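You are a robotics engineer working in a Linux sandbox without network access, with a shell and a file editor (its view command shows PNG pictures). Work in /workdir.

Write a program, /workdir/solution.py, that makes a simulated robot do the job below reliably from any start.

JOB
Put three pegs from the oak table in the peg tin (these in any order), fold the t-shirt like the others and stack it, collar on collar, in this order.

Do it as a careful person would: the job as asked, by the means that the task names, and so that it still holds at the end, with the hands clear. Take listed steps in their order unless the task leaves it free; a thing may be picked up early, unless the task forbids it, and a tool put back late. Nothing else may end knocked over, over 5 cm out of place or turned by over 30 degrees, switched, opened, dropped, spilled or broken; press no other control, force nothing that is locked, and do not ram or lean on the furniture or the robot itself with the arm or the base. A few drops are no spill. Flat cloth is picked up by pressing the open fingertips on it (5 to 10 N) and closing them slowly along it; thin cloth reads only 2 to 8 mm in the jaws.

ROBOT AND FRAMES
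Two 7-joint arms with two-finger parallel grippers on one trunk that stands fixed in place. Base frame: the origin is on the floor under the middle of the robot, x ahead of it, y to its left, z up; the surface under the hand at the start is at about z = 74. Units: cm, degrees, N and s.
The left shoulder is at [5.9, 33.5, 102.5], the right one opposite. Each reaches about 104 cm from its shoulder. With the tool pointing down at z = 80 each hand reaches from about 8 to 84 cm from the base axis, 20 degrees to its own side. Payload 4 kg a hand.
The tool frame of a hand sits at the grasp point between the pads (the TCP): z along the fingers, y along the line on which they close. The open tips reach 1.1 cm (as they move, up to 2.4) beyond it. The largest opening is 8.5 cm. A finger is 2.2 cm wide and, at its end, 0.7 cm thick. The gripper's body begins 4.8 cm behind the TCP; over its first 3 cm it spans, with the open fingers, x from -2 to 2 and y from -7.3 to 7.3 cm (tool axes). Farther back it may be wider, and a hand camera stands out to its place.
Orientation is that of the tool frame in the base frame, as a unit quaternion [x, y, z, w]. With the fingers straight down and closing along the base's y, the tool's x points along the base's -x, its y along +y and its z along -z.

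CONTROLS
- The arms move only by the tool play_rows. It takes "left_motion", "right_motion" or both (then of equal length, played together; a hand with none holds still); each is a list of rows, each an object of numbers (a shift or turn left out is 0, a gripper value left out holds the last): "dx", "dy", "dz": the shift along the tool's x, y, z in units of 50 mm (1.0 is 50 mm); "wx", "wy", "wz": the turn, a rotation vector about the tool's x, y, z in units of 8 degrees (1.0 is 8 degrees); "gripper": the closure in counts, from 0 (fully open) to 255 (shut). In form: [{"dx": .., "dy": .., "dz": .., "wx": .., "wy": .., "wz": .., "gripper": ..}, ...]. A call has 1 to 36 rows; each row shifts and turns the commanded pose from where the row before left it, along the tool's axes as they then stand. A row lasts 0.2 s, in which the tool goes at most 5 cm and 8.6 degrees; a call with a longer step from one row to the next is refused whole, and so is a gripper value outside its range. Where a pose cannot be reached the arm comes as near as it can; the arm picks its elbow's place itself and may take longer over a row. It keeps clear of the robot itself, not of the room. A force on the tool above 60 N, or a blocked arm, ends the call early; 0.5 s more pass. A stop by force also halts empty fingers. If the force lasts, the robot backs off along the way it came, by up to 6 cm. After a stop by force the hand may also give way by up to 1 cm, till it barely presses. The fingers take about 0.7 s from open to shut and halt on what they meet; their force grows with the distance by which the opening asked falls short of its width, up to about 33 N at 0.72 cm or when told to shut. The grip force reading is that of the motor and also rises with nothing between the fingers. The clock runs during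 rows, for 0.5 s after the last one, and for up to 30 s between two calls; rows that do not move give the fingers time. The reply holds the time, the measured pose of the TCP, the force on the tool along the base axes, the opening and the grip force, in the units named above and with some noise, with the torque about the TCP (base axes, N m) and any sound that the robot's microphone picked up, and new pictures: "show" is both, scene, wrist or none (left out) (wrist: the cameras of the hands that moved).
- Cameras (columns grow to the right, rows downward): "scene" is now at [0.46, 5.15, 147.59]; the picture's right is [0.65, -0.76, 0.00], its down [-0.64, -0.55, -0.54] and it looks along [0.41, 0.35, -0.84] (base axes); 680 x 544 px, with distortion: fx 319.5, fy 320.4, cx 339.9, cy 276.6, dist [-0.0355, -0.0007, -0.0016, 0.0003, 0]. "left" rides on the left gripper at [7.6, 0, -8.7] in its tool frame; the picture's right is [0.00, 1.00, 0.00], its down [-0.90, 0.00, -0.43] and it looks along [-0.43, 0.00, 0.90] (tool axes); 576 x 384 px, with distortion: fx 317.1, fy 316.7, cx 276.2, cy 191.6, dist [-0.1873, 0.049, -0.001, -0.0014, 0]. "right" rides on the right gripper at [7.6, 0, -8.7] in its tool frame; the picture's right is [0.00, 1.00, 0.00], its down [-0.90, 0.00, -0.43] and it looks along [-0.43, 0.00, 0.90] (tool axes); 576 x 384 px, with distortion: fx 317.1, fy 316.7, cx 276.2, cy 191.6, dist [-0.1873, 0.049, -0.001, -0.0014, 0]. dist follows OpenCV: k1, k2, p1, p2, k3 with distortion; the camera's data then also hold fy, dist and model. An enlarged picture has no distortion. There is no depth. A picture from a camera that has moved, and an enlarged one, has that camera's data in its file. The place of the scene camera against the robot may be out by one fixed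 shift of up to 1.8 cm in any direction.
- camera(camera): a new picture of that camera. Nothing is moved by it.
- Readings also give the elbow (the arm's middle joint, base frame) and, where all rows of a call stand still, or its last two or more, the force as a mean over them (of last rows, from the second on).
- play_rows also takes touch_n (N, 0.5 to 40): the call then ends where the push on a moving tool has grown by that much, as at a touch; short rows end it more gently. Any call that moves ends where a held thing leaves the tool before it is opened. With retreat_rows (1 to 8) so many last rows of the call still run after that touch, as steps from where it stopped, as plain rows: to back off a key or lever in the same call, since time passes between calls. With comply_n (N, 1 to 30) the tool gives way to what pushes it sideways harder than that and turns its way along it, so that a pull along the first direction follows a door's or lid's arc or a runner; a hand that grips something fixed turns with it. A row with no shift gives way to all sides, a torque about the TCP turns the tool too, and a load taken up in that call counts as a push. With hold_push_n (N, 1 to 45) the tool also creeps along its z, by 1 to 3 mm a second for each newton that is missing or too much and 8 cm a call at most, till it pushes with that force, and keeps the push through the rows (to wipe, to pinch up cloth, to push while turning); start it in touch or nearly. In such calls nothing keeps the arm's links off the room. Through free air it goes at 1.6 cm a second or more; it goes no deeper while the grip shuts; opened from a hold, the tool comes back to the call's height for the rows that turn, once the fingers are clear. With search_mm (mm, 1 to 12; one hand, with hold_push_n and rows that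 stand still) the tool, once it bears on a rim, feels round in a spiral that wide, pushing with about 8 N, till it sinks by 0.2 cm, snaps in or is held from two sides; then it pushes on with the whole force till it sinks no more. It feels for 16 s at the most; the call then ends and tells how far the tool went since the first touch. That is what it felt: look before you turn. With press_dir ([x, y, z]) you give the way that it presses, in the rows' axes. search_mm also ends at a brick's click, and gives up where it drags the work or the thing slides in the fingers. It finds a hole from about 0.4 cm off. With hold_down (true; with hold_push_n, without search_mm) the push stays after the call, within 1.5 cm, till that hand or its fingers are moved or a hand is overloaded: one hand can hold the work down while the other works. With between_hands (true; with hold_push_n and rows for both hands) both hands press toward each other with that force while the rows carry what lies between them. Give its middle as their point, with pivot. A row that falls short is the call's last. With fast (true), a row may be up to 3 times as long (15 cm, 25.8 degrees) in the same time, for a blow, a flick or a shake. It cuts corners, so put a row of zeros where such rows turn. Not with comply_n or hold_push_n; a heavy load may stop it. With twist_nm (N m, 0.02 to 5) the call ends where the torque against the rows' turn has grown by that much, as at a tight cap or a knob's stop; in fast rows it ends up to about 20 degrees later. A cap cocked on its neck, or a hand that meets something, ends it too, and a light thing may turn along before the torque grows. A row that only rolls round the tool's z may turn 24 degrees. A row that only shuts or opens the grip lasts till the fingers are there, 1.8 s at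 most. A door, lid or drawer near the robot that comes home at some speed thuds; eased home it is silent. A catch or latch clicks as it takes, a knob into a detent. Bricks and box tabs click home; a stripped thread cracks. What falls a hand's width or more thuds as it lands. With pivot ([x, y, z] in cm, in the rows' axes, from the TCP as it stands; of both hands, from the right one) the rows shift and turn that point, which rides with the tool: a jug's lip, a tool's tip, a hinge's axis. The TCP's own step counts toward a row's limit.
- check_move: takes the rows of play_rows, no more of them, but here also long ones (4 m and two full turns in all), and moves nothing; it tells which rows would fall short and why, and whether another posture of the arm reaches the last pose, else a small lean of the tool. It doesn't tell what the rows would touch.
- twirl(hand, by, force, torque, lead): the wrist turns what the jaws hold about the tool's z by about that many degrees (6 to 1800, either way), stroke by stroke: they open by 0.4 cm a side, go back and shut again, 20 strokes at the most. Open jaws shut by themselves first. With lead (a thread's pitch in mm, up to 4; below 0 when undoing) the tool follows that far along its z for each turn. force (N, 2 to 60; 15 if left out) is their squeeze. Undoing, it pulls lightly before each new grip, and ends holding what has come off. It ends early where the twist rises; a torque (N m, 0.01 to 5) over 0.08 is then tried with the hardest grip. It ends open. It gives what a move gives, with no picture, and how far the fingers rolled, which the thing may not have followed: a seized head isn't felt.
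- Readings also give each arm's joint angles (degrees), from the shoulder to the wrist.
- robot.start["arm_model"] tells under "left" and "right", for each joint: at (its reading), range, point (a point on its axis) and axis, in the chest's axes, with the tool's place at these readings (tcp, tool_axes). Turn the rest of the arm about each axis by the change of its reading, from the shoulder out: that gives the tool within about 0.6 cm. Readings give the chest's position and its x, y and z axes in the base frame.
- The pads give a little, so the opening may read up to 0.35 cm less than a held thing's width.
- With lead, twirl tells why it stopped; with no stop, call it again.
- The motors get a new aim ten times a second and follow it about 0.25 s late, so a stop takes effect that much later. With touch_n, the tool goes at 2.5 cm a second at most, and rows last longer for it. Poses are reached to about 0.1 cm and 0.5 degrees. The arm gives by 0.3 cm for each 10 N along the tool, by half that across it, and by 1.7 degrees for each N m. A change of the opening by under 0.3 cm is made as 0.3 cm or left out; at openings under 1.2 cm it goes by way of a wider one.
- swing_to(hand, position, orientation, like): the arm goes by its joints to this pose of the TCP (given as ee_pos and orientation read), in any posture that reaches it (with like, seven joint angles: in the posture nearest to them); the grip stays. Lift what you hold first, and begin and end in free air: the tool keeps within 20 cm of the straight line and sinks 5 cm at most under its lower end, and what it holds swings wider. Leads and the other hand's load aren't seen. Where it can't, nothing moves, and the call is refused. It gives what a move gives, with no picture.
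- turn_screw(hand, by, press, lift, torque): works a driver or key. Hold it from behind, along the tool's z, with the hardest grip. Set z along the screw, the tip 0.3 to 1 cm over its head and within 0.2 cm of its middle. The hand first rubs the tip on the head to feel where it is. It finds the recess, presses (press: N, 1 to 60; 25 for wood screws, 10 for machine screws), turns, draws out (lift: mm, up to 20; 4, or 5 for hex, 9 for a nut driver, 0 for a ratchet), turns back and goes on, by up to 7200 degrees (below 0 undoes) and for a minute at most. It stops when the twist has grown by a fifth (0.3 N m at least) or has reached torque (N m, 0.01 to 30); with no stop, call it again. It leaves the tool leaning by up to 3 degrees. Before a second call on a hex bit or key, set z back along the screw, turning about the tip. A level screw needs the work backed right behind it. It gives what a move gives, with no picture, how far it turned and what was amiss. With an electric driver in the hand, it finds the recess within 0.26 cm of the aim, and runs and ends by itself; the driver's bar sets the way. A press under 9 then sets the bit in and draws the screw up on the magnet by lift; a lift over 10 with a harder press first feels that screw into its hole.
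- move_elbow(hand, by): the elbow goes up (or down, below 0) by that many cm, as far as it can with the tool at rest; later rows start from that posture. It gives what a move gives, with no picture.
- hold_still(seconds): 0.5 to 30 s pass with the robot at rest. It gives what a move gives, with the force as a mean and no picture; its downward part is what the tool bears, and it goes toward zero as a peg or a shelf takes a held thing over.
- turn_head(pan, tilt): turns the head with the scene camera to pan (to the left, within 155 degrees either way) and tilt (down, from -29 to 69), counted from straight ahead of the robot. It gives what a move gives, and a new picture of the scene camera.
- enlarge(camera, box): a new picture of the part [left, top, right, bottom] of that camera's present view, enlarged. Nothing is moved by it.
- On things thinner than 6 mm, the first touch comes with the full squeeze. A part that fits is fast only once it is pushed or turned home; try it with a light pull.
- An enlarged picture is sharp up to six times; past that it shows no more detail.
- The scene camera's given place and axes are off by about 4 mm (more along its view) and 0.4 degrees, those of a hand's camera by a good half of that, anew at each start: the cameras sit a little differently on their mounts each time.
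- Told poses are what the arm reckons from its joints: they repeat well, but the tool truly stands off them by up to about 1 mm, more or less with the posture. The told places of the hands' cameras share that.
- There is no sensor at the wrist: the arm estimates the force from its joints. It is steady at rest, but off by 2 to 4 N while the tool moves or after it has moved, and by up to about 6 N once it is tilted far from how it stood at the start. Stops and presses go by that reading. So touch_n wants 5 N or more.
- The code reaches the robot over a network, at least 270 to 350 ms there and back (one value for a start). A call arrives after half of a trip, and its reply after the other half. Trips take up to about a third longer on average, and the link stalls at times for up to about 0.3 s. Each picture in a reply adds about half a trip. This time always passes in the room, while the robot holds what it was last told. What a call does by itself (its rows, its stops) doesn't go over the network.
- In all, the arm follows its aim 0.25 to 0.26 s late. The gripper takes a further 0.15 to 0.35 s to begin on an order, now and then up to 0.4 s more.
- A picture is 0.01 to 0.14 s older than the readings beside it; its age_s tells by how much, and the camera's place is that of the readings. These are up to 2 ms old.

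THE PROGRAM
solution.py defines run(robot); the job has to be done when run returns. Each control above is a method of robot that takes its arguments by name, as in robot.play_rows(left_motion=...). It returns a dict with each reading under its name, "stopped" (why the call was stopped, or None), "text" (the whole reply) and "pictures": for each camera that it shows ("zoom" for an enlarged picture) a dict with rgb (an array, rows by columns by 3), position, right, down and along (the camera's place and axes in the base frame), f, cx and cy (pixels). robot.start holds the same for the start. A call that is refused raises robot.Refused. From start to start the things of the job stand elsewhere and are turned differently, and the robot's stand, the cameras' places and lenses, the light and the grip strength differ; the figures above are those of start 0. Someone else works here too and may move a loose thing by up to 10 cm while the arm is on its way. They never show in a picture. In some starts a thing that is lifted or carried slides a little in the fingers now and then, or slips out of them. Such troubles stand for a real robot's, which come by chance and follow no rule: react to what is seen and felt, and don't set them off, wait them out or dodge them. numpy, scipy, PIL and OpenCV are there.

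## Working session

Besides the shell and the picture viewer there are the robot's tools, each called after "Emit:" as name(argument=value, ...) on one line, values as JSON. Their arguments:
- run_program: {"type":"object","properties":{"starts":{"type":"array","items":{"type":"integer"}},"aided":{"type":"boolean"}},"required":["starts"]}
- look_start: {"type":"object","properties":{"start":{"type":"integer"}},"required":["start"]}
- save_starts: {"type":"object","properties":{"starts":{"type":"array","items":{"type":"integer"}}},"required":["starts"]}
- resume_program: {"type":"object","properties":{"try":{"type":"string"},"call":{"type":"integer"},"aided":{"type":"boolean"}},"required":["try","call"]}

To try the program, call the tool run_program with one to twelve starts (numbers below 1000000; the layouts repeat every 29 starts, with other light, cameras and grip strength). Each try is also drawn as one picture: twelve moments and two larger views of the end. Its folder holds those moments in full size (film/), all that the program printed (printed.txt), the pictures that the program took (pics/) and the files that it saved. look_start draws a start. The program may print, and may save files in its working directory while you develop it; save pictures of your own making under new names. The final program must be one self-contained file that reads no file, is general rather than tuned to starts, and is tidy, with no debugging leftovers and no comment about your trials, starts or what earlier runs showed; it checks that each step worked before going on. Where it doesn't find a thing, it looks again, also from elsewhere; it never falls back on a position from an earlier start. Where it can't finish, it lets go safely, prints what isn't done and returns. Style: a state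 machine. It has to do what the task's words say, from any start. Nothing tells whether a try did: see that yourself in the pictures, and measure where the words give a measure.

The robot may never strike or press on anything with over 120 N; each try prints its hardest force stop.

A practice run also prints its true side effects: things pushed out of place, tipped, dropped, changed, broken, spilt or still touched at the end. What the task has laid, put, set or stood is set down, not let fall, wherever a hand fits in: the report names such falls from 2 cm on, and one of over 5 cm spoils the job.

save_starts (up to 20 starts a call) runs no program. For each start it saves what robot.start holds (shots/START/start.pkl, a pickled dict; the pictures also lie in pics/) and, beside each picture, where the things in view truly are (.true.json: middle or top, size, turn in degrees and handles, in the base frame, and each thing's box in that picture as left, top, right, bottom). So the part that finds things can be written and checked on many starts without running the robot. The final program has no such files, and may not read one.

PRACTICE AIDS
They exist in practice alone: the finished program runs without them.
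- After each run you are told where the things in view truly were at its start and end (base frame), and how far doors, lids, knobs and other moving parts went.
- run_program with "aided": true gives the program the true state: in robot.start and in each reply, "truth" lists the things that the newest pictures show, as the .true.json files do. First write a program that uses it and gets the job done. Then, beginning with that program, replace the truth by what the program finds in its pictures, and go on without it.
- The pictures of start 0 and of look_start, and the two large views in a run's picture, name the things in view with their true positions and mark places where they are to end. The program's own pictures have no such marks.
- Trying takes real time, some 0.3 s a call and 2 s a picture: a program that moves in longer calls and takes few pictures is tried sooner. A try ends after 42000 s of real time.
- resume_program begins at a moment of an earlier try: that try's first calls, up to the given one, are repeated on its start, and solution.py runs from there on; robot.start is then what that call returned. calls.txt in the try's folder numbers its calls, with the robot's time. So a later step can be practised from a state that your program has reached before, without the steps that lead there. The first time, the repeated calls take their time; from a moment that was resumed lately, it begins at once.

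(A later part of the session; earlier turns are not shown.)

```bash
cd /workdir; cat src/shirt.py src/plan.py
```

```text
# ---------------------------------------------------------------- the shirt

# The shirt's pattern is the flat shirt, measured from the hem's middle: toward the collar, and to the left.
SHIRT_LENGTH, HALF_WIDTH = 48.5, 17.3
HALF_OUTLINE = np.array([[0, 17.3], [29.3, 17.3], [28.5, 21.3], [37.5, 26.5], [43.3, 15.5], [47.1, 7], [48.5, 5.4], [47.3, 3], [46.9, 0]])
HALF_SLEEVE_SWING = np.array([[0, 17.3], [19, 17.3], [24, 27], [42, 28], [48.5, 8]])
HALF_STRIPES = np.array([[5.3, 12.6], [32, 12.6]])
FOLD_WIDTH, FOLD_TAPER = 21.0, 0.8  # between the side folds, and how much less at each shoulder
PATTERN_AT = np.array([40.0, 0.0])  # where the pattern lies in the plan-view fields of it
FLAT, SLEEVE_SWING, STRIPES = (depth(filled(both_sides(half) + PATTERN_AT)) for half in (HALF_OUTLINE, HALF_SLEEVE_SWING, HALF_STRIPES))


def slopes(field, blur):
    return np.stack(np.gradient(ndimage.gaussian_filter(field, blur)), axis=-1)


def shoulder_line(asides):
    """The pattern's upper edge at these distances from its middle line."""
    return np.stack([np.interp(abs(asides), HALF_OUTLINE[:2:-1, 1], HALF_OUTLINE[:2:-1, 0]), asides], axis=-1)


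class Shirt:
    """The loose shirt, taken at the height at which its edge lies; `free` are the places that a hand can pinch."""

    def __init__(self, scene, mask, height, free):
        seen_at = scene.view.behind(above(PLAN, height))
        self.mask, self.free = sample(mask, seen_at), free
        self.shade, self.blue = np.log(sample(scene.light, seen_at) + 0.05), sample(scene.blue, seen_at)
        self.field, self.ring, self.centre = depth(self.mask), outline(self.mask), PLAN[self.mask].mean(axis=0)
        self.place, self.face_up = self.match()

    def stripes(self):
        """Places, 3 cm apart, at which there are stripes, and the bearings across them."""
        slope = slopes(self.blue, 1) @ [1, 1j]
        grain = ndimage.gaussian_filter(slope ** 2 * (self.field > 1.2), 5)[::12, ::12]
        striped = (abs(grain) > 6e-4) & (self.field[::12, ::12] > 1.5)
        return PLAN[::12, ::12][striped], np.degrees(np.angle(grain[striped])) / 2

    def match(self):
        """The pattern's place that best explains the edge and the stripes, or None for a heap; and whether the front is up."""
        run = np.cumsum(length(self.ring - np.roll(self.ring, 1, axis=0)))
        edge = self.ring[np.searchsorted(run, np.arange(0, run[-1], 2))]
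        inward, flat_inward = sample(bearing(slopes(self.field, 4)), edge), bearing(slopes(FLAT, 4))
        marks, ways = self.stripes()
        centres, found = np.stack(grid(np.arange(12.0, 38), np.arange(-13.0, 14)), axis=-1), []
        for angle in np.arange(0.0, 360, 3):
            on_edge, on_marks = (placed(points - self.centre, centres + PATTERN_AT, -angle) for points in (edge, marks))
            agrees = np.exp(-(sample(FLAT, on_edge) / 1.6) ** 2 - (wrap(sample(flat_inward, on_edge) + angle - inward) / 25) ** 2)
            outside = np.clip((-sample(SLEEVE_SWING, on_edge) - 1.5) / 3, 0, 1)
            front = 9 * np.clip(1 + sample(STRIPES, on_marks) / 2, 0, 1) @ np.exp(-(wrap(ways - angle, 180) / 20) ** 2)
            scores = 2 * (agrees * np.where(abs(on_edge[..., 1]) > HALF_WIDTH + 2, 0.6, 1) - outside).sum(axis=-1) + 0.06 * front
            best = scores.argmax()
            found.append((scores[best], Place(placed(-centres[[best]], self.centre, angle)[0], angle), front[best]))
        self.score, place, front = max(found, key=lambda result: result[0])
        return place if self.score > 47 else None, front > 60

    def at(self, points):
        """Where places of the pattern lie on the table."""
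        return placed(points, *self.place)

    def inside(self, point, margin):
        """The nearest place that can be pinched with this much cloth all round it."""
        field = np.where(self.free, self.field, np.minimum(self.field, 0.1))
        places = PLAN[field >= min(margin, field.max())]
        return places[length(places - point).argmin()]

    def extreme(self, direction):
        return self.ring[dot(self.ring, direction).argmax()]

    def ends(self):
        """The ends of a heap; first those that stick far out and lie smooth, as a sleeve or a corner does."""
        out = -sample(depth(opened(self.mask, min(4.5, self.field.max() - 0.5))), self.ring)
        ends = np.flatnonzero(out == ndimage.maximum_filter1d(out, 31, mode="wrap"))
        patches = [self.shade[(self.field > 0.8) & (length(PLAN - self.ring[end]) < 3.5)] for end in ends]
        return self.ring[ends[np.argsort(-out[ends] / [0.02 + (patch.std() if len(patch) > 8 else 1) for patch in patches])]]

    def crossing(self, point, direction):
        """Where a line through a place on the cloth leaves it, behind and ahead."""
        ends = []
        for way in (-1, 1):
            steps = point + way * np.arange(0, 70, 0.1)[:, None] * direction
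            ends.append(steps[np.argmax(smooth_sample(self.field, steps) < 0)])
        return np.array(ends)

    def collar(self, side):
        """The pattern's place as the collar and the shoulder of one side (1 is the left) tell it; None unless they lie flat."""
        top = shoulder_line(side * np.arange(-8, 13, 0.7)) - [SHIRT_LENGTH, 0]
        guesses = self.at([[SHIRT_LENGTH + up, aside] for up, aside in product((-2, 1), (-3, 0, 3))])
        fits = [fit(self.field, lambda x: placed(top, x[:2], x[2]), np.append(guess, self.place.angle),
                    lambda x: [0.06 * (x[2] - self.place.angle)]) for guess in guesses]
        numbers, self.collar_miss = min(fits, key=lambda result: result[1])
        if self.collar_miss > 0.65 or length(numbers[:2] - guesses.mean(axis=0)) > 5.5 or abs(numbers[2] - self.place.angle) > 18:
            return None
        return Place(numbers[:2] - SHIRT_LENGTH * heading(numbers[2]), numbers[2])

    def fold_line(self, side):
        """The shoulder's end and the hem's end of a side's fold, if the cloth lies flat at both and beyond them; else None."""
        collar, along = self.collar(side), heading(self.place.angle)
        hem = np.array([self.crossing(point, along)[0] for point in self.at([[12, side * aside] for aside in (FOLD_WIDTH / 2, 6, 13)])])
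        if collar is None or np.ptp(dot(hem, along)) > 2.5:
            return None
        line = np.linspace(placed(shoulder_line(np.array([side * (FOLD_WIDTH / 2 - FOLD_TAPER)])), *collar)[0], hem[0], 9)
        return (line[0], line[-1]) if 42 < length(line[0] - line[-1]) < 49.5 and sample(self.field, line[2:-1]).min() > 3 else None


# ---------------------------------------------------------------- choosing hands, postures and places

OUT_OF_REACH = 4.0  # a pair of postures that costs more than this cannot be taken
PEG_LEANS = np.arange(-15.0, 50, 5)
STACK_INSET = 3.6  # from the strip's edges to the pinches that take the side flaps with them
PINCH_OPENING, WIDE_OPENING, RELEASE_OPENING = 4.0, 7.0, 3.0  # a pinch draws half its opening of cloth up between the fingers
PATTERN = np.concatenate([PLAN[::18, ::18][FLAT[::18, ::18] > 0] - PATTERN_AT, both_sides(HALF_OUTLINE)])

# Pinching postures by hand, and the line between them: its middle, its bearing toward the first hand, its length.
Grip = namedtuple("Grip", "postures middle angle span")
# The line's middle, bearing and height at each stop of its way; `back` is the bearing in which the cloth trails.
Lay = namedtuple("Lay", "cost grip stops back")
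# What each place on the table costs: for cloth that must lie flat, for other cloth, and for a hand.
Room = namedtuple("Room", "flat loose hands")


def peg_postures(hand, place, slant, steepest):
    """For each of PEG_LEANS, the easiest posture with the jaws across a peg at this place, give or take `slant`."""
    slants, flips = grid(np.linspace(-1, 1, 7), np.array([0.0, 180.0]))
    tip, out = above(place.centre, 0.3)[..., None, :], outward(hand, place.centre)[..., None, None]
    yaws = out + wrap(np.asarray(place.angle)[..., None, None] + flips + slants * slant - out)
    pointings = aim(yaws, PEG_LEANS[:, None])
    costs = sum(effort(hand, tip[..., None, :] + rise * UP, pointings, yaws) for rise in (0, 7)) / 2
    return cheapest(tip, pointings, yaws, costs + 0.7 * slants ** 2 + over(abs(PEG_LEANS[:, None]), 0, steepest))


def peg_carries(start, end, steepest):
    """By hand, the postures that pick a peg up and that put it down. The same lean at both keeps it level."""
    return {hand: (peg_postures(hand, start, 40, 50), peg_postures(hand, end, 0, steepest)) for hand in HANDS}


def carry_cost(carries):
    return np.min([pick.cost + put.cost for pick, put in carries.values()], axis=(0, -1))


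def best_carry(carries):
    hand = min(carries, key=lambda name: carry_cost({name: carries[name]}))
    lean = np.argmin(sum(posture.cost for posture in carries[hand]))
    return hand, *(Posture(posture.tip[0], posture.pointing[lean], posture.yaw[lean]) for posture in carries[hand])


def peg_way(hand, start, end, bare, heights):
    """Stations that carry a peg low and, where there is room, over bare wood, so that a slip does no harm.

    `bare` tells how far each place is from the cloth and the table's edges; `heights` how high the peg must be there.
    """
    first, last, shares = start.tip[:2], end.tip[:2], np.linspace(0, 1, 17)[:, None, None]
    vias = np.concatenate([PLAN[::16, ::16][bare[::16, ::16] > 3], [(first + last) / 2]])
    ways = np.concatenate([first + (vias - first) * shares[:-1], vias + (last - vias) * shares])
    steps, yaws = length(np.diff(ways, axis=0)), np.linspace(start.yaw, end.yaw, len(ways))
    risks = np.clip(8 - sample(bare, ways), 0, 12) / 2 + 3 * np.maximum(40 - length(ways - SHOULDER[hand][:2]), 0) / 10
    way = ways[:, (steps * (1 + risks[1:])).sum(axis=0).argmin()]
    tips, lean = above(way, ndimage.maximum_filter1d(sample(heights, way), 7)), np.degrees(np.arcsin(dot(end.pointing[:2], heading(end.yaw))))
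    return [{hand: hold_posture(hand, tip, yaw, wish=aim(yaw, lean))} for tip, yaw in zip(tips[:-1:4], yaws[:-1:4])] + [{hand: end._replace(tip=tips[-1])}]


def make_room(top, pile, tin):
    edge, to_pile, to_tin = depth(top), *(-depth(filled(rectangle(*place, size))) for place, size in ((pile, PILE_SIZE + 2), (tin, TIN_SIZE)))
    return Room(over(-edge, -5, -1.5) + over(-to_tin, -6, -2) + over(-to_pile, -3, 0),
                over(-edge, -3, 4) + over(-to_tin, -5, -1) + over(-to_pile, -2, 8),
                over(-edge, -4, -2) + over(-np.minimum(to_pile, to_tin), -7, -4))


def take(order, first, second, skew):
    """The grip of these hands on two places, or of one hand on the first place with the second toward the cloth."""
    if len(order) == 1:
        angle = bearing(first - second) + 90
        return Grip({order[0]: pinch_posture(order[0], above(first, 0), angle, skew)}, first, angle, 0.0)
    tips, angle = dict(zip(order, (above(first, 0), above(second, 0)))), bearing(first - second)
    postures = {hand: pinch_posture(hand, tips[hand], angle, skew, partner(tips, hand)) for hand in order}
    return Grip(postures, (first + second) / 2, angle, length(first - second))


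def grips(first, second, skew, orders=(HANDS, HANDS[::-1])):
    """The grips on two places that are in reach."""
    options = [take(order, first, second, skew) for order in orders]
    return [grip for grip in options if total(grip.postures) < OUT_OF_REACH]


def grip_cost(room, places, skew):
    """The cost of pinching pairs of places."""
    first, second = np.moveaxis(places, -2, 0)
    reach = np.minimum(*(total(take(order, first, second, skew).postures) for order in (HANDS, HANDS[::-1])))
    return np.minimum(reach + sample(room.hands, places).sum(axis=-1), 30)


def station(grip, middle, angle, height, wish=None):
    """The hands' postures with their line at a place, bearing and height."""
    tips = {hand: above(middle + way * grip.span / 2 * heading(angle), height) for hand, way in zip(grip.postures, (1, -1))}
    return {hand: hold_posture(hand, tip, grip.postures[hand].yaw + angle - grip.angle, partner(tips, hand), wish)
            for hand, tip in tips.items()}


def trailing(back):
    """Fingers that point back at the cloth they draw, so that the pinched edge falls forward when let go."""
    return aim(back, 26)


def best_lay(grip, stops, back, cost):
    """The easiest of several ways, given side by side in the arrays."""
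    stops = [(middle + np.zeros((len(cost), 2)), angle + np.zeros(len(cost)), height) for middle, angle, height in stops]
    back = back + np.zeros(len(cost))
    for stop in stops[:-2]:
        cost = cost + 0.6 * total(station(grip, *stop))
    cost = cost + total(grip.postures) + total(station(grip, *stops[-1], trailing(back)))
    best = cost.argmin()
    return Lay(cost[best], grip, [(middle[best], angle[best], height) for middle, angle, height in stops], back[best])


def cheapest_plan(plans):
    return min(plans, key=lambda plan: plan.cost, default=None)


def hung(points, first, second):
    """Places of the pattern as they hang from two of its places: down from their line, and along it toward the first."""
    offsets, along = np.asarray(points) - (first + second) / 2, unit(first - second)
    return np.stack([abs(dot(offsets, across(along))) - PINCH_OPENING / 2, dot(offsets, along)], axis=-1)


def laid(middle, angle, back, points):
    """Where hanging places come to lie, once they are drawn out behind the hands' line."""
    points = np.asarray(points)
    return middle[..., None, :] + points[:, :1] * heading(back)[..., None, :] + points[:, 1:] * heading(angle)[..., None, :]


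def spread(grip, room, cloth, sides, ahead, flat=()):
    """Plan to hang the cloth from a grip and to draw it out on the table.

    `cloth` are its hanging places and `flat` those that must come to lie flat; `sides` are the sides of the hands' line
    on which it may trail; ahead(lying) is the cost of going on, where lying(places) tells where hanging places end.
    """
    drop, ends = cloth[:, 0].max(), [grip.span / 2, -grip.span / 2]
    shoulders = np.array([SHOULDER[hand][:2] for hand in (list(grip.postures) * 2)[:2]] * 2)

    def fitting(middle, angle, back):
        lying = partial(laid, middle, angle, back)
        places = ((room.loose, cloth), (room.flat, flat), (room.hands, list(product((-2, 4), ends))))
        return sum(sample(field, lying(points)).max(axis=-1) for field, points in places if len(points)) + 0.2 * ((angle - grip.angle) / 90) ** 2

    def best_of(middle, angle, back):
        start = middle + (drop + 4) * heading(back)
        stops = [(grip.middle, grip.angle, 9), (0.55 * grip.middle + 0.45 * start, 0.6 * grip.angle + 0.4 * angle, 0.75 * drop),
                 (start, angle, drop + 3), ((start + middle) / 2, angle, drop / 2 + 1.5), (middle + 4 * heading(back), angle, 3.5),
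                 (middle, angle, 1.0)]
        return best_lay(grip, stops, back, fitting(middle, angle, back) + ahead(partial(laid, middle, angle, back)))

    places = PLAN[::16, ::16][room.hands[::16, ::16] < 1]
    index, turn, side = grid(np.arange(len(places)), np.arange(-120.0, 121, 15), sides)
    ways = places[index], grip.angle + turn, grip.angle + turn + 90 * side
    reach = length(laid(*ways, list(product((0, drop + 4), ends))) - shoulders)
    rough = fitting(*ways) + (over(reach, 70, 98) + over(reach, 40, 20)).mean(axis=-1)
    chosen = np.argsort(rough)[:max((rough < rough.min() + 2.5).sum(), 200)]
    coarse = best_of(*(values[chosen[::len(chosen) // 350 + 1]] for values in ways))
    x, y, turn = grid(*[np.linspace(-1, 1, 5)] * 3)
    return best_of(coarse.stops[-1][0] + 3 * np.stack([x, y], axis=-1), coarse.stops[-1][1] + 10 * turn, coarse.back + 10 * turn)


def tuck(grip, inward):
    """Plan to lift a fold line till the side beyond it hangs, and to lay the line down again over that side."""
    stops = [(grip.middle + shift * heading(inward), grip.angle, height) for shift, height in ((5, 8), (14.5, 16), (8, 9), (2, 3), (-0.5, 1))]
    return best_lay(grip, stops, inward, np.zeros(1))


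def stack_grip(middle, collar, pile, width=FOLD_WIDTH, flips=((0.0, 180.0),) * 2):
    """A grip on a strip's half line, as upright as can be; `collar` is the bearing of its collar end."""
    order, span = HANDS if dot(heading(pile.angle), pile.centre) > 0 else HANDS[::-1], width - 2 * STACK_INSET
    tips = {hand: above(middle + way * span / 2 * heading(collar + 90), 0) for hand, way in zip(order, (1, -1))}
    postures = {hand: pinch_posture(hand, tips[hand], collar + 90, 8, partner(tips, hand), 22, flip) for hand, flip in zip(order, flips)}
    return Grip(postures, middle, collar + 90, span)


def stack(grip, pile):
    """Plan to hang the strip by its half line and to draw it over the pile from the collar's end."""
    angle, back = grip.angle + wrap(pile.angle + 90 - grip.angle), heading(pile.angle)
    end, short = pile.centre - (SHIRT_LENGTH / 4 - WIDE_OPENING / 2) * back, np.arange(0.0, 6)
    run, hang = (24.5 - short)[:, None], PILE_HEIGHT + SHIRT_LENGTH / 2
    stops = [(grip.middle, grip.angle, 14), (grip.middle, grip.angle, hang),
             ((grip.middle + end + run * back) / 2, (grip.angle + angle) / 2, hang), (end + run * back, angle, hang - 0.5),
             (end + np.minimum(run, 23) * back, angle, hang - 3), (end + 13 * back, angle, PILE_HEIGHT + 12),
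             (end + 2.5 * back, angle, PILE_HEIGHT + 3.5), (end, angle, PILE_HEIGHT + 1.8)]
    return best_lay(grip, stops, pile.angle, 0.4 * short)


# ---- the ways to hang the shirt, and what each leaves to do

def fan(outline_half):
    """Hanging places all over a shape, given by its half width at some distances down."""
    downs, shares = grid(np.linspace(0, outline_half[-1][0], 11), np.linspace(-1, 1, 9))
    return np.stack([downs, shares * np.interp(downs, *np.transpose(outline_half))], axis=-1)


def plan_cone(grip, room):
    """From one end the shirt hangs as a cone, whose other end is a corner."""
    def ahead(lying):
        return np.mean([grip_cost(room, lying([[0, 0], [48, aside]]), 45) for aside in (-7, 7)], axis=0)

    return spread(grip, room, fan([[0, 4], [18, 11], [38, 16], [50, 13]]), (1, -1), ahead)


def plan_pair(grip, room):
    """Between two ends the shirt hangs as a triangle, or by its sleeves."""
    def ahead(lying):
        return np.mean([grip_cost(room, lying([[0, way * 24], [32, way * 7]]), 45) for way in (1, -1)], axis=0)

    return spread(grip, room, fan([[0, 27], [14, 24], [28, 20], [38, 12]]), (1, -1), ahead)


def fold_pinches(side):
    """The places of the pattern that are pinched for a side's fold: at the shoulder and at the hem."""
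    return np.array([[43.5, side * (FOLD_WIDTH / 2 - FOLD_TAPER)], [2.0, side * FOLD_WIDTH / 2]])


def collar_bearing(lying, ends):
    hem, collar = np.moveaxis(lying(hung([[0, 0], [SHIRT_LENGTH, 0]], *ends)), -2, 0)
    return bearing(collar - hem)


def plan_edge(grip, room, pile, ends, trail):
    """Between two neighbouring corners, `ends` in the pattern, the shirt hangs flat. The side that hung lowest is best folded first."""
    def ahead(lying):
        folds = [grip_cost(room, lying(hung(fold_pinches(side), *ends)), 25) + 1.5 * (side * ends[:, 1] > 0).all() for side in (1, -1)]
        return np.minimum(*folds) + over(abs(wrap(collar_bearing(lying, ends) - pile.angle)), 30, 150)

    return spread(grip, room, hung(PATTERN, *ends), (trail,), ahead)


def plan_first_side(grip, room, pile, side):
    """Hung by a fold line and drawn out again, the shirt comes to lie on the side beyond that line."""
    ends = fold_pinches(side)

    def ahead(lying):
        collar, half = collar_bearing(lying, ends), lying(hung([[SHIRT_LENGTH / 2, 0]], *ends))[..., 0, :]
        strip = total(stack_grip(half, collar, pile).postures) + over(abs(wrap(collar - pile.angle)), 20, 110)
        return grip_cost(room, lying(hung(fold_pinches(-side), *ends)), 25) + np.minimum(strip, 30)

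    strip = np.stack(grid(np.linspace(0, SHIRT_LENGTH - 2, 10), np.linspace(-0.5, 0.5, 5) * FOLD_WIDTH), axis=-1)
    return spread(grip, room, hung(PATTERN, *ends), (-side,), ahead, hung(strip, *ends))
```

```bash
cd /workdir; cat src/job.py
```

```text
# ---------------------------------------------------------------- the job

TWO_LAYERS, FOUR_LAYERS = 0.2, 0.52  # the least that the jaws read with so many layers of the cloth in them
PUSH, ARM_STIFFNESS = 7.0, 33.0
MOST_STEPS, MOST_PINCHES = 70, 30
# A corner of the pattern: where it is pinched, a place out beyond it, and how far from there it is still that corner.
Corner = namedtuple("Corner", "pinch beyond leeway")
HEM = {side: Corner(np.array([1.7, 15.6 * side]), np.array([-3, 20.3 * side]), 7) for side in (1, -1)}
SLEEVE = {side: Corner(np.array([36.5, 24 * side]), np.array([39.5, 30.5 * side]), 18) for side in (1, -1)}
# The pairs of corners to hang the shirt by, each with a cost: the hem tends to roll up, the shoulders to flop over.
EDGES = ((SLEEVE[1], HEM[1], 0), (SLEEVE[-1], HEM[-1], 0), (HEM[1], HEM[-1], 2), (SLEEVE[1], SLEEVE[-1], 4))


def raised(postures, height):
    """The postures drawn back till the lowest corners of the fingertips are at a height."""
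    return {hand: p._replace(tip=p.tip + p.pointing * (height + 1.1 * length(p.pointing[:2])) / p.pointing[2]) for hand, p in postures.items()}


def shortfall(opening):
    """How much less far the fingers reach at an opening than when they are nearly shut."""
    return np.interp(opening, [4, 5, 6, 7, 8.5], [0, 0.15, 0.35, 0.62, 1.15])


class Job(Arms):
    """A state machine: each state is a method that does one step, or checks the last, and returns the next state."""

    def __init__(self, robot):
        super().__init__(robot)
        self.head = self.scene = self.table = self.tin = self.pile = self.room = None
        self.correction = np.zeros(3)
        self.pegs_in, self.peg_searches, self.not_pegs, self.hidden_pegs = 0, 0, [], []
        self.holding, self.last_lay, self.second_side, self.target = (), None, None, None
        self.pinches = self.misses = self.pairs = self.hangs = self.tin_misses = 0
        self.stacked = False

    def run(self):
        state, troubles = self.survey, 0
        for _ in range(MOST_STEPS):
            if state is None or troubles > 6 or self.pinches >= MOST_PINCHES and state != self.check_stack:
                break
            try:
                state, troubles = state(), 0
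            except Trouble as trouble:
                print(f"{state.__name__}: {trouble}")
                state, troubles = self.recover(state), troubles + 1
        with suppress(Trouble):
            self.park()
        if self.pegs_in < 3:
            print(f"Not done: only {self.pegs_in} of the three pegs are in the tin.")
        if not self.stacked:
            print("Not done: the t-shirt is not folded neatly on the pile.")

    # ---- looking

    def zoom(self, points, margin):
        pixels = View(self.head, self.correction).pixels(points)
        size = self.head["rgb"].shape[1::-1]
        box = np.clip([pixels.min(axis=0) - margin, pixels.max(axis=0) + margin], 0, size)
        return View(self.call("enlarge", camera="scene", box=box.round().astype(int).ravel().tolist())["pictures"]["zoom"], self.correction)

    def turn_head(self, place):
        tilt = np.degrees(np.arctan2(73, length(place) - 10))
        self.head = self.call("turn_head", pan=float(bearing(place)), tilt=float(tilt))["pictures"]["scene"]

    def look(self):
        """Take the hands out of the way and see how everything lies now."""
        self.park()
        self.scene = Scene(self.zoom(above(rectangle(self.table, 0.0, TABLE_SIZE), 0), 12), self.table)
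        self.note_tin(self.scene.tin())
        self.pile = self.scene.pile(self.pile) or self.pile
        if self.tin is None or self.pile is None:
            raise Trouble("the tin or the pile is not in sight")
        self.room = make_room(self.scene.top, self.pile, self.tin)

    def note_tin(self, tin):
        """Keep the tin's new place, with its ends named as before."""
        if tin is not None:
            self.tin = tin if self.tin is None else Place(tin.centre, self.tin.angle + wrap(tin.angle - self.tin.angle, 180))

    def loose_cloth(self):
        self.look()
        return pieces(self.scene.white & (depth(self.scene.covered(self.pile, PILE_SIZE + 2, PILE_HEIGHT)) < -1), 100)

    def shirt(self, height):
        loose = self.loose_cloth()
        if not loose:
            raise Trouble("the shirt is not in sight")
        return Shirt(self.scene, loose[0], height, self.room.hands < 1.5)

    def wrist_view(self, hand):
        return View(self.call("camera", camera=hand)["pictures"][hand])

    def look_down(self, place, height):
        """Take a hand's camera over a place. Tells which hand that is."""
        ways = {hand: outward(hand, place) for hand in HANDS}
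        postures = {hand: hold_posture(hand, above(place - 0.3 * height * heading(way), height), way, wish=aim(way, 24)) for hand, way in ways.items()}
        hand = min(HANDS, key=lambda name: postures[name].cost + length(place - SHOULDER[name][:2]) / 50)
        self.park()
        self.move(self.arcs({hand: postures[hand]}, 8.5) + [{hand: postures[hand]}], 1.5)
        return hand

    def survey(self):
        """Find the table, and turn the head to it."""
        for hand in HANDS:
            self.reset(hand)
        for pan in (0.0, 25.0, -25.0):
            self.turn_head(60 * heading(pan))
            self.turn_head(find_table(View(self.head)))
            self.table = find_table(View(self.head))
            scene = Scene(View(self.head), self.table)
            if scene.tin() and scene.pile():
                break
        self.look()
        return self.calibrate

    def calibrate(self):
        """Find where the head's camera truly is from where it sees the fingertips."""
        eye, room = self.scene.view.position, depth(self.scene.bare())
        goals = {}
        for hand in HANDS:
            places = PLAN[::8, ::8][room[::8, ::8] > 6.5]
            tips = eye + (above(places, 0) - eye) * (1 - 15 / (eye[2] - TABLE))
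            ways = bearing(places) - 80 * SIDE[hand]
            costs = effort(hand, tips, aim(ways, 30), ways) + length(places - self.table - [0, 30 * SIDE[hand]]) / 20
            best = np.argmin(costs + sum(over(length(tips - goal.tip), 35, 22) for goal in goals.values()))
            goals[hand] = Posture(tips[best], aim(ways[best], 30), ways[best])
        self.move(self.arcs(goals, 0.0) + [goals], 1.5)
        rays = [fingertip_ray(self.zoom(self.tip(hand)[None], 56), self.tip(hand), self.axes(hand)) for hand in HANDS]
        sideways = np.concatenate([np.eye(3) - np.outer(ray, ray) for ray in rays] + [0.05 * np.eye(3)])
        misses = np.concatenate([sideways[3 * index:][:3] @ (self.tip(hand) - eye) for index, hand in enumerate(HANDS)] + [np.zeros(3)])
        shift = np.linalg.lstsq(sideways, misses, rcond=None)[0]
        if length(shift) > 4 or length(sideways @ shift - misses) > 0.6:
            raise Trouble("the fingertips were not seen where they could be")
        self.correction = self.correction + shift
        self.table = find_table(View(self.head, self.correction))
        return self.move_peg

    # ---- pegs

    def visible_pegs(self):
        found = find_pegs(self.scene.view, self.scene.bare(), 0.11)
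        return [peg for peg in found if sum(length(peg.centre - place) < 3 for place in self.not_pegs) < 2]

    def slot(self):
        return Place(self.tin.centre + (-2.1, 2.1, 0)[self.pegs_in] * heading(self.tin.angle + 90), self.tin.angle)

    def peg_goal(self, peg):
        """The tin or, where no one hand reaches both, a place on the way at which the other hand takes the peg over."""
        if carry_cost(peg_carries(peg, self.slot(), 28)) < OUT_OF_REACH:
            return self.slot(), True
        places = PLAN[::20, ::20][depth(self.scene.bare())[::20, ::20] > 7]
        index, angles = grid(np.arange(len(places)), np.arange(0.0, 180, 30))
        stops = Place(places[index], angles)
        best = np.argmin(carry_cost(peg_carries(peg, stops, 50)) + carry_cost(peg_carries(stops, self.slot(), 28)))
        return Place(stops.centre[best], angles[best]), False

    def pegs_below(self, hand, place):
        """The pegs that a hand's camera shows near a place."""
        view = self.wrist_view(hand)
        return find_pegs(view, (self.scene.bare() | Scene(view, self.table).bare()) & (length(PLAN - place) < 14), 0.18)

    def move_peg(self):
        self.look()
        pegs, self.hidden_pegs = self.hidden_pegs + self.visible_pegs(), []
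        if self.pegs_in == 3 or not pegs and self.peg_searches >= 2:
            return self.unfold
        if not pegs:
            return self.search_pegs
        goal, home = self.peg_goal(pegs[0])
        hand, pick, put = best_carry(peg_carries(pegs[0], goal, 28 if home else 50))
        self.move(self.arcs({hand: pick._replace(tip=pick.tip + 15 * UP)}, 5.0), 1.5)
        near = [peg for peg in self.pegs_below(hand, pegs[0].centre) if length(peg.centre - pegs[0].centre) < 3]
        if not near:
            self.not_pegs.append(pegs[0].centre)
            raise Trouble("the hand's camera shows no peg there")
        _, pick, put = best_carry({hand: peg_carries(near[0], goal, 28 if home else 50)[hand]})
        there = self.way(hand, pick, put)
        self.take_peg(hand, pick)
        try:
            self.move(there)
            self.put_peg(hand, self.over_tin(hand, put) if home else put)
        except Trouble:
            if self.opening(hand) > 0.7:
                self.move(self.way(hand, self.posture(hand), pick))
                self.put_peg(hand, pick)
            raise
        self.pegs_in += home
        return self.move_peg

    def way(self, hand, start, end):
        cloth = np.any([np.zeros_like(self.scene.top), *pieces(self.scene.white, 60)], axis=0)
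        heap = cloth & ~self.scene.covered(self.pile, PILE_SIZE + 4, PILE_HEIGHT)
        heights = np.maximum(np.interp(depth(heap), [-7, -3, 3], [5.5, 9, 16]), 8.5 * (depth(cloth | self.scene.tin_mask) > -8))
        return peg_way(hand, start, end, np.minimum(depth(self.scene.top) + 1, -depth(cloth)), heights)

    def take_peg(self, hand, pick):
        down = pick._replace(tip=pick.tip + 1.1 * length(pick.pointing[:2]) * UP)
        self.move([{hand: down._replace(tip=down.tip + rise * UP)} for rise in (7, 2.5)])
        if self.move([{hand: down}], 0.2, touch_n=12) and self.tip(hand)[2] > down.tip[2] + 0.6:
            raise Trouble("a finger came down on something")
        self.grip([hand], 0)
        if not 0.7 < self.opening(hand) < 2.3:
            self.let_go([hand])
            raise Trouble("the jaws missed the peg")

    def over_tin(self, hand, put):
        """The posture over the peg's place in the tin, as the hand's camera finds it or, failing that twice, the head's."""
        for _ in range(3):
            before, tin = self.slot(), tin_below(self.wrist_view(hand), self.tin)
            if tin is None:
                break
            self.note_tin(tin)
            yaw = put.yaw + self.tin.angle - before.angle
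            put = Posture(above(self.slot().centre, 0), Rotation.from_euler("z", yaw - put.yaw, degrees=True).apply(put.pointing), yaw)
            if length(self.slot().centre - before.centre) < 2.5:
                return put
            self.move([{hand: put._replace(tip=above(put.tip, 9))}])
        self.tin_misses += 1
        if self.tin_misses < 2:
            raise Trouble("the tin is not under the hand")
        return put

    def put_peg(self, hand, put):
        self.move([{hand: put._replace(tip=above(put.tip, height))} for height in (7.5, 6)])
        self.move([{hand: put._replace(tip=above(put.tip, -0.2))}], 0.15, touch_n=7)
        if self.opening(hand) < 0.7 or self.tip(hand)[2] > TABLE + 4.2:
            raise Trouble("the peg did not come down in its place")
        self.grip([hand], 2.6)
        self.move([{hand: put._replace(tip=above(put.tip, 8))}])

    def search_pegs(self):
        """Look with a hand's camera at the places that the heap, the pile and the tin hide from the head."""
        self.peg_searches += 1
        for thing in [*pieces(self.scene.white, 100), self.scene.tin_mask]:
            for place in sorted(PLAN[thing], key=length)[-1:]:
                self.hidden_pegs = self.pegs_below(self.look_down(place, 22), place)[:1]
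                if self.hidden_pegs:
                    self.peg_searches -= 1
                    return self.move_peg
        return self.move_peg

    # ---- handling cloth

    def pinch(self, grip, thickness, opening=PINCH_OPENING, least=TWO_LAYERS, tries=2):
        """Take the cloth at a grip's places. A hand whose jaws then read less than `least` tries again."""
        self.pinches += 1
        self.move(self.arcs({hand: p._replace(tip=p.tip + 15 * UP) for hand, p in grip.postures.items()}, opening), 1.5)
        self.move([raised(grip.postures, 6), raised(grip.postures, thickness)])
        weak = grip.postures
        for attempt in range(tries):
            self.press(weak, opening)
            self.shut(weak, opening, attempt > 0)
            weak = {hand: posture for hand, posture in weak.items() if self.opening(hand) < least}
            if not weak:
                self.holding, self.misses, self.last_lay = tuple(grip.postures), 0, None
                return
            self.move([{hand: p._replace(opening=opening) for hand, p in raised(weak, rise).items()} for rise in (0.3, 0.5, 0.7, 0.9, thickness)])
        self.let_go(tuple(grip.postures))
        self.misses += 1
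        raise Trouble("a pinch took too little cloth")

    def press(self, postures, opening):
        """Press the open fingertips on the cloth."""
        free = {hand: self.now[hand + "_contact_force"][2] for hand in postures}
        self.move([raised(postures, -shortfall(opening))], 0.15)
        for _ in range(3):
            lacks = {hand: PUSH - (self.now[hand + "_contact_force"][2] - free[hand]) for hand in postures}
            if all(-8 < lack < 3.5 for lack in lacks.values()):
                break
            self.call("play_rows", **{hand + "_motion": [{"dz": lack / ARM_STIFFNESS / 5}] for hand, lack in lacks.items()})

    def shut(self, hands, opening, patient):
        """Close the fingertips slowly along the cloth, and rise as they grow longer. Rows that do not stir wait for the fingers."""
        step, stir, waits = (1.0, 0.0, 0) if patient else (0.67, 0.02, 3)
        widths = np.maximum(opening - step * np.arange(1, opening / step + 1 + waits), 0)
        rises = shortfall(np.minimum(widths + 2.5 * step, opening)) - shortfall(np.minimum(widths + 1.5 * step, opening))
        rows = [{"gripper": closure(width), "dz": -rise / 5, "dx": stir * (-1) ** index} for index, (width, rise) in enumerate(zip(widths, rises))]
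        self.call("play_rows", **{hand + "_motion": rows for hand in hands})

    def let_go(self, hands, stations=()):
        """Follow the stations, open the fingers at the last and back them out."""
        last = stations[-1] if stations else {hand: self.posture(hand) for hand in hands}
        out = [{hand: p._replace(tip=p.tip - back * p.pointing + rise * UP, opening=RELEASE_OPENING) for hand, p in last.items()}
               for back, rise in ((0, 0.1), (0, 0.2), (0, 0.3), (0, 0.4), (3.5, 0.4), (4, 4.5))]
        self.move([*stations, *out])
        self.holding = ()

    def lay(self, plan, taut=0.0):
        """Take the pinched cloth along a planned way. At its top the hands part, till the cloth is taut or `taut` long."""
        grip, stops = plan.grip, plan.stops
        if len(stops) == 6:
            self.move([station(grip, *stop) for stop in stops[:3]], 1.5)
            if taut > grip.span + 1:
                felt = self.move([station(grip._replace(span=taut), *stops[2])], 0.3, touch_n=5)
                grip = grip._replace(span=length(self.tip("left") - self.tip("right")) - 1.0 * felt)
            stops = stops[3:]
        stations = [station(grip, *stop) for stop in stops[:-2]] + [station(grip, *stop, trailing(plan.back)) for stop in stops[-2:]]
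        for hand, posture in stations[-1].items():
            lowest = abs(tool_axes(posture).as_matrix()[2, :2]) @ [1.1, RELEASE_OPENING / 2 + 0.7]
            stations[-1][hand] = posture._replace(tip=posture.tip + max(lowest - 0.6, 0) * UP)
        try:
            self.let_go(self.holding, stations)
        except Trouble:
            if max(length(self.tip(hand) - posture.tip) for hand, posture in stations[-1].items()) > 8:
                raise
            self.let_go(self.holding, stations[-1:])
        self.last_lay = plan._replace(grip=grip)

    def hold_at(self, shirt, end, margin=1.9):
        """Where to pinch the cloth by a place on its edge: farther in after each miss."""
        return shirt.inside(end, margin + 0.7 * self.misses)

    # ---- spreading the shirt

    def unfold(self):
        """Choose the next move toward a shirt that lies flat with its front up and one side folded under."""
        shirt = self.shirt(0.4)
        if self.pegs_in < 3 and self.visible_pegs():
            return self.move_peg
        if shirt.place and self.hangs < 6:
            if shirt.face_up and self.fold_first_side(shirt):
                return self.fold_second_side
            if self.lay_by_edge(shirt):
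                return self.unfold
        self.hangs = 0
        if self.last_lay is None or self.pairs >= 4 or self.misses > 1 or not self.lay_by_pair(shirt):
            self.lay_by_end(shirt)
        return self.unfold

    def lay_by_end(self, shirt):
        """Hang the shirt from one end: what hangs lowest is then a corner."""
        reachable = (grips(self.hold_at(shirt, end), shirt.centre, 45, [(hand,) for hand in HANDS]) for end in shirt.ends())
        plan = cheapest_plan(plan_cone(grip, self.room) for grip in next(filter(None, reachable), []))
        if plan is None:
            raise Trouble("the shirt is out of reach")
        self.pinch(plan.grip, 1.6)
        self.lay(plan)
        self.pairs = 0

    def lay_by_pair(self, shirt):
        """Hang the shirt between an end that was held and the one that hung lowest. Tells whether it could."""
        back, aside, one_hand = heading(self.last_lay.back), heading(self.last_lay.stops[-1][1]), len(self.last_lay.grip.postures) == 1
        for way in (0,) if one_hand else (1, -1) if self.pairs == 1 else (-1, 1):
            held = shirt.extreme(way * aside - 0.6 * back)
            lowest = shirt.ring[length(shirt.ring - held).argmax()] if one_hand else shirt.extreme(back)
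            options = grips(self.hold_at(shirt, held), self.hold_at(shirt, lowest), 45) if length(held - lowest) > 24 else []
            plan = cheapest_plan(plan_pair(grip._replace(span=grip.span + 4), self.room) for grip in options)
            if plan:
                self.pinch(plan.grip, 1.8)
                self.lay(plan._replace(grip=plan.grip._replace(span=plan.grip.span - 5)), plan.grip.span + 6)
                self.pairs += 1
                return True
        return False

    def lay_by_edge(self, shirt):
        """Hang the shirt by two neighbouring corners and lay it out front up. Tells whether it could."""
        options = []
        for *corners, cost in EDGES:
            ends = np.array([corner.pinch for corner in corners])
            first, second = places = np.array([self.hold_at(shirt, end, 1.6) for end in shirt.at([corner.beyond for corner in corners])])
            cost += 2 * over(length(places - shirt.at(ends)) / [corner.leeway for corner in corners], 0.4, 1).sum()
            if self.last_lay and length(places.mean(axis=0) - self.last_lay.stops[-1][0]) < 8:
                cost += 2
            trail = np.sign(dot(across(first - second), shirt.centre - first)) * (1 if shirt.face_up else -1)
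            options += [(cost, grip, ends, trail) for grip in grips(first, second, 45) if cost < 12 and grip.span > 24]
        best, taut = None, 0
        for cost, grip, ends, trail in sorted(options, key=lambda option: option[0] + total(option[1].postures)):
            if best is None or cost + total(grip.postures) + 1.5 < best.cost:
                plan = plan_edge(grip, self.room, self.pile, ends, trail)
                if best is None or plan.cost + cost < best.cost:
                    best, taut = plan._replace(cost=plan.cost + cost), length(ends[0] - ends[1]) + 1.5
        if best:
            self.pinch(best.grip, 1.4)
            self.lay(best, taut)
            self.hangs += 1
        return best is not None

    # ---- folding

    def fold_grips(self, shoulder, hem):
        """The grips on a fold line, a little in from its ends."""
        inward = unit(shoulder - hem) * (1 + 0.3 * self.misses)
        return grips(shoulder - 2.3 * inward, hem + 1.9 * inward, 25)

    def fold_first_side(self, shirt):
        """Fold one side under, and lay the shirt where the rest can be done. Tells whether it could."""
        lines = {side: shirt.fold_line(side) for side in (1, -1)}
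        plans = [(plan_first_side(grip, self.room, self.pile, side), side) for side, line in lines.items() if line for grip in self.fold_grips(*line)]
        plan, side = min(plans, key=lambda option: option[0].cost, default=(None, 0))
        if plan is None or plan.cost > 7 + 1.5 * self.hangs:
            return False
        self.pinch(plan.grip, 1.2)
        self.lay(plan, length(np.subtract(*fold_pinches(side))) + 2.5)
        self.hangs, self.second_side = self.hangs + 1, -side
        return True

    def folded_edges(self, shirt):
        """Where the cloth's two long edges lie, station by station from the hem to the shoulder."""
        middle, angle, _ = self.last_lay.stops[-1]
        line = placed(np.linspace([-18, 0], [17, 0], 15), middle + 9 * heading(self.last_lay.back), angle)
        if sample(shirt.field, line).min() < 1:
            raise Trouble("the shirt does not lie where it was laid")
        return np.array([shirt.crossing(point, heading(self.last_lay.back)) for point in line]).transpose(1, 0, 2)

    def fold_second_side(self):
        shirt, inward = self.shirt(1.0), heading(self.last_lay.back)
        hem, shoulder, crooked = straight(self.folded_edges(shirt)[0])
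        even = shirt.place and shirt.face_up and shirt.fold_line(self.second_side)
        if crooked > 1.8 or not even:
            raise Trouble("the first side fold is not straight, or the rest is not flat")
        shoulder, hem = shoulder + (FOLD_WIDTH - 0.4 - FOLD_TAPER) * inward, hem + (FOLD_WIDTH - 0.4) * inward
        along = unit(shoulder - hem)
        uneven = dot(even[0] - shoulder, across(along)) * dot(across(along), inward)
        if abs(uneven) > 2.4:
            raise Trouble(f"the collar would lie {abs(uneven):.1f} cm from the middle")
        hem, shoulder = shirt.crossing((shoulder + hem) / 2 + np.clip(0.6 * uneven, -1, 1) * inward, along)
        plan = cheapest_plan(tuck(grip._replace(span=grip.span + 1), bearing(along) + 90 * np.sign(dot(across(along), -inward)))
                             for grip in self.fold_grips(shoulder, hem))
        if plan is None:
            raise Trouble("the second side is out of reach")
        self.pinch(plan.grip, 1.2)
        self.lay(plan)
        return self.fold_onto_pile

    def fold_onto_pile(self):
        shirt = self.shirt(1.2)
        edges = self.folded_edges(shirt)
        hem, shoulder, crooked = straight(edges.mean(axis=0))
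        widths, along = length(edges[0] - edges[1]), unit(shoulder - hem)
        if crooked > 1.5 or abs(np.median(widths) - FOLDED_SIZE[1]) > 2.2 or widths.max() > FOLDED_SIZE[1] + 3.2:
            raise Trouble(f"the strip is {widths.min():.1f} to {widths.max():.1f} cm wide")
        ends = shirt.crossing((hem + shoulder) / 2, along)[0], shirt.extreme(along)
        sides = shirt.crossing(hem + (dot(np.mean(ends, axis=0) - hem, along) - 0.6) * along, across(along))
        self.target = self.pile_from_above().pile_below(self.pile) or self.pile
        self.park()
        plan = cheapest_plan(stack(stack_grip(sides.mean(axis=0), bearing(along), self.target, length(sides[1] - sides[0]), flips), self.target)
                             for flips in product(([0.0], [180.0]), repeat=2))
        if total(plan.grip.postures) > 2 * OUT_OF_REACH:
            raise Trouble("the strip is out of reach")
        self.pinch(plan.grip, 2.2, WIDE_OPENING, FOUR_LAYERS, 4)
        self.lay(plan)
        return self.check_stack

    def pile_from_above(self):
        return Scene(self.wrist_view(self.look_down(self.pile.centre, 30)), self.table)

    def check_stack(self):
        overhang = self.pile_from_above().overhang(self.target)
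        if overhang > 2.7:
            print(f"The shirt stands out past the pile by {overhang:.1f} cm.")
            return None
        self.stacked = True
        return None

    # ---- troubles

    def recover(self, state):
        """Put down what the hands still hold, and choose the state to go on from."""
        if not self.holding:
            return state if 0 < self.misses < 3 or state not in (self.fold_second_side, self.fold_onto_pile) else self.unfold
        self.pairs = self.hangs = 0
        with suppress(Trouble):
            self.lay_by_one_hand()
        if self.holding:
            self.grip(self.holding, RELEASE_OPENING)
            self.holding = ()
        return self.unfold

    def lay_by_one_hand(self):
        """Lay the hanging shirt out with the hand that holds it best, once the other one is out of the way."""
        hand = max(self.holding, key=lambda name: (self.opening(name) > 0.08, name == "left"))
        if self.opening(hand) < 0.08 or self.tip(hand)[2] < TABLE + 8:
            return
        for other in set(self.holding) - {hand}:
            self.grip([other], RELEASE_OPENING)
            self.move(self.arcs({other: self.parking(other)}), 1.5)
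        now, self.holding = self.posture(hand), (hand,)
        plan = plan_cone(Grip({hand: now}, now.tip[:2], now.yaw, 0.0), self.room)
        self.lay(plan._replace(stops=plan.stops[1:2] + plan.stops[1:]))


def run(robot):
    Job(robot).run()
```

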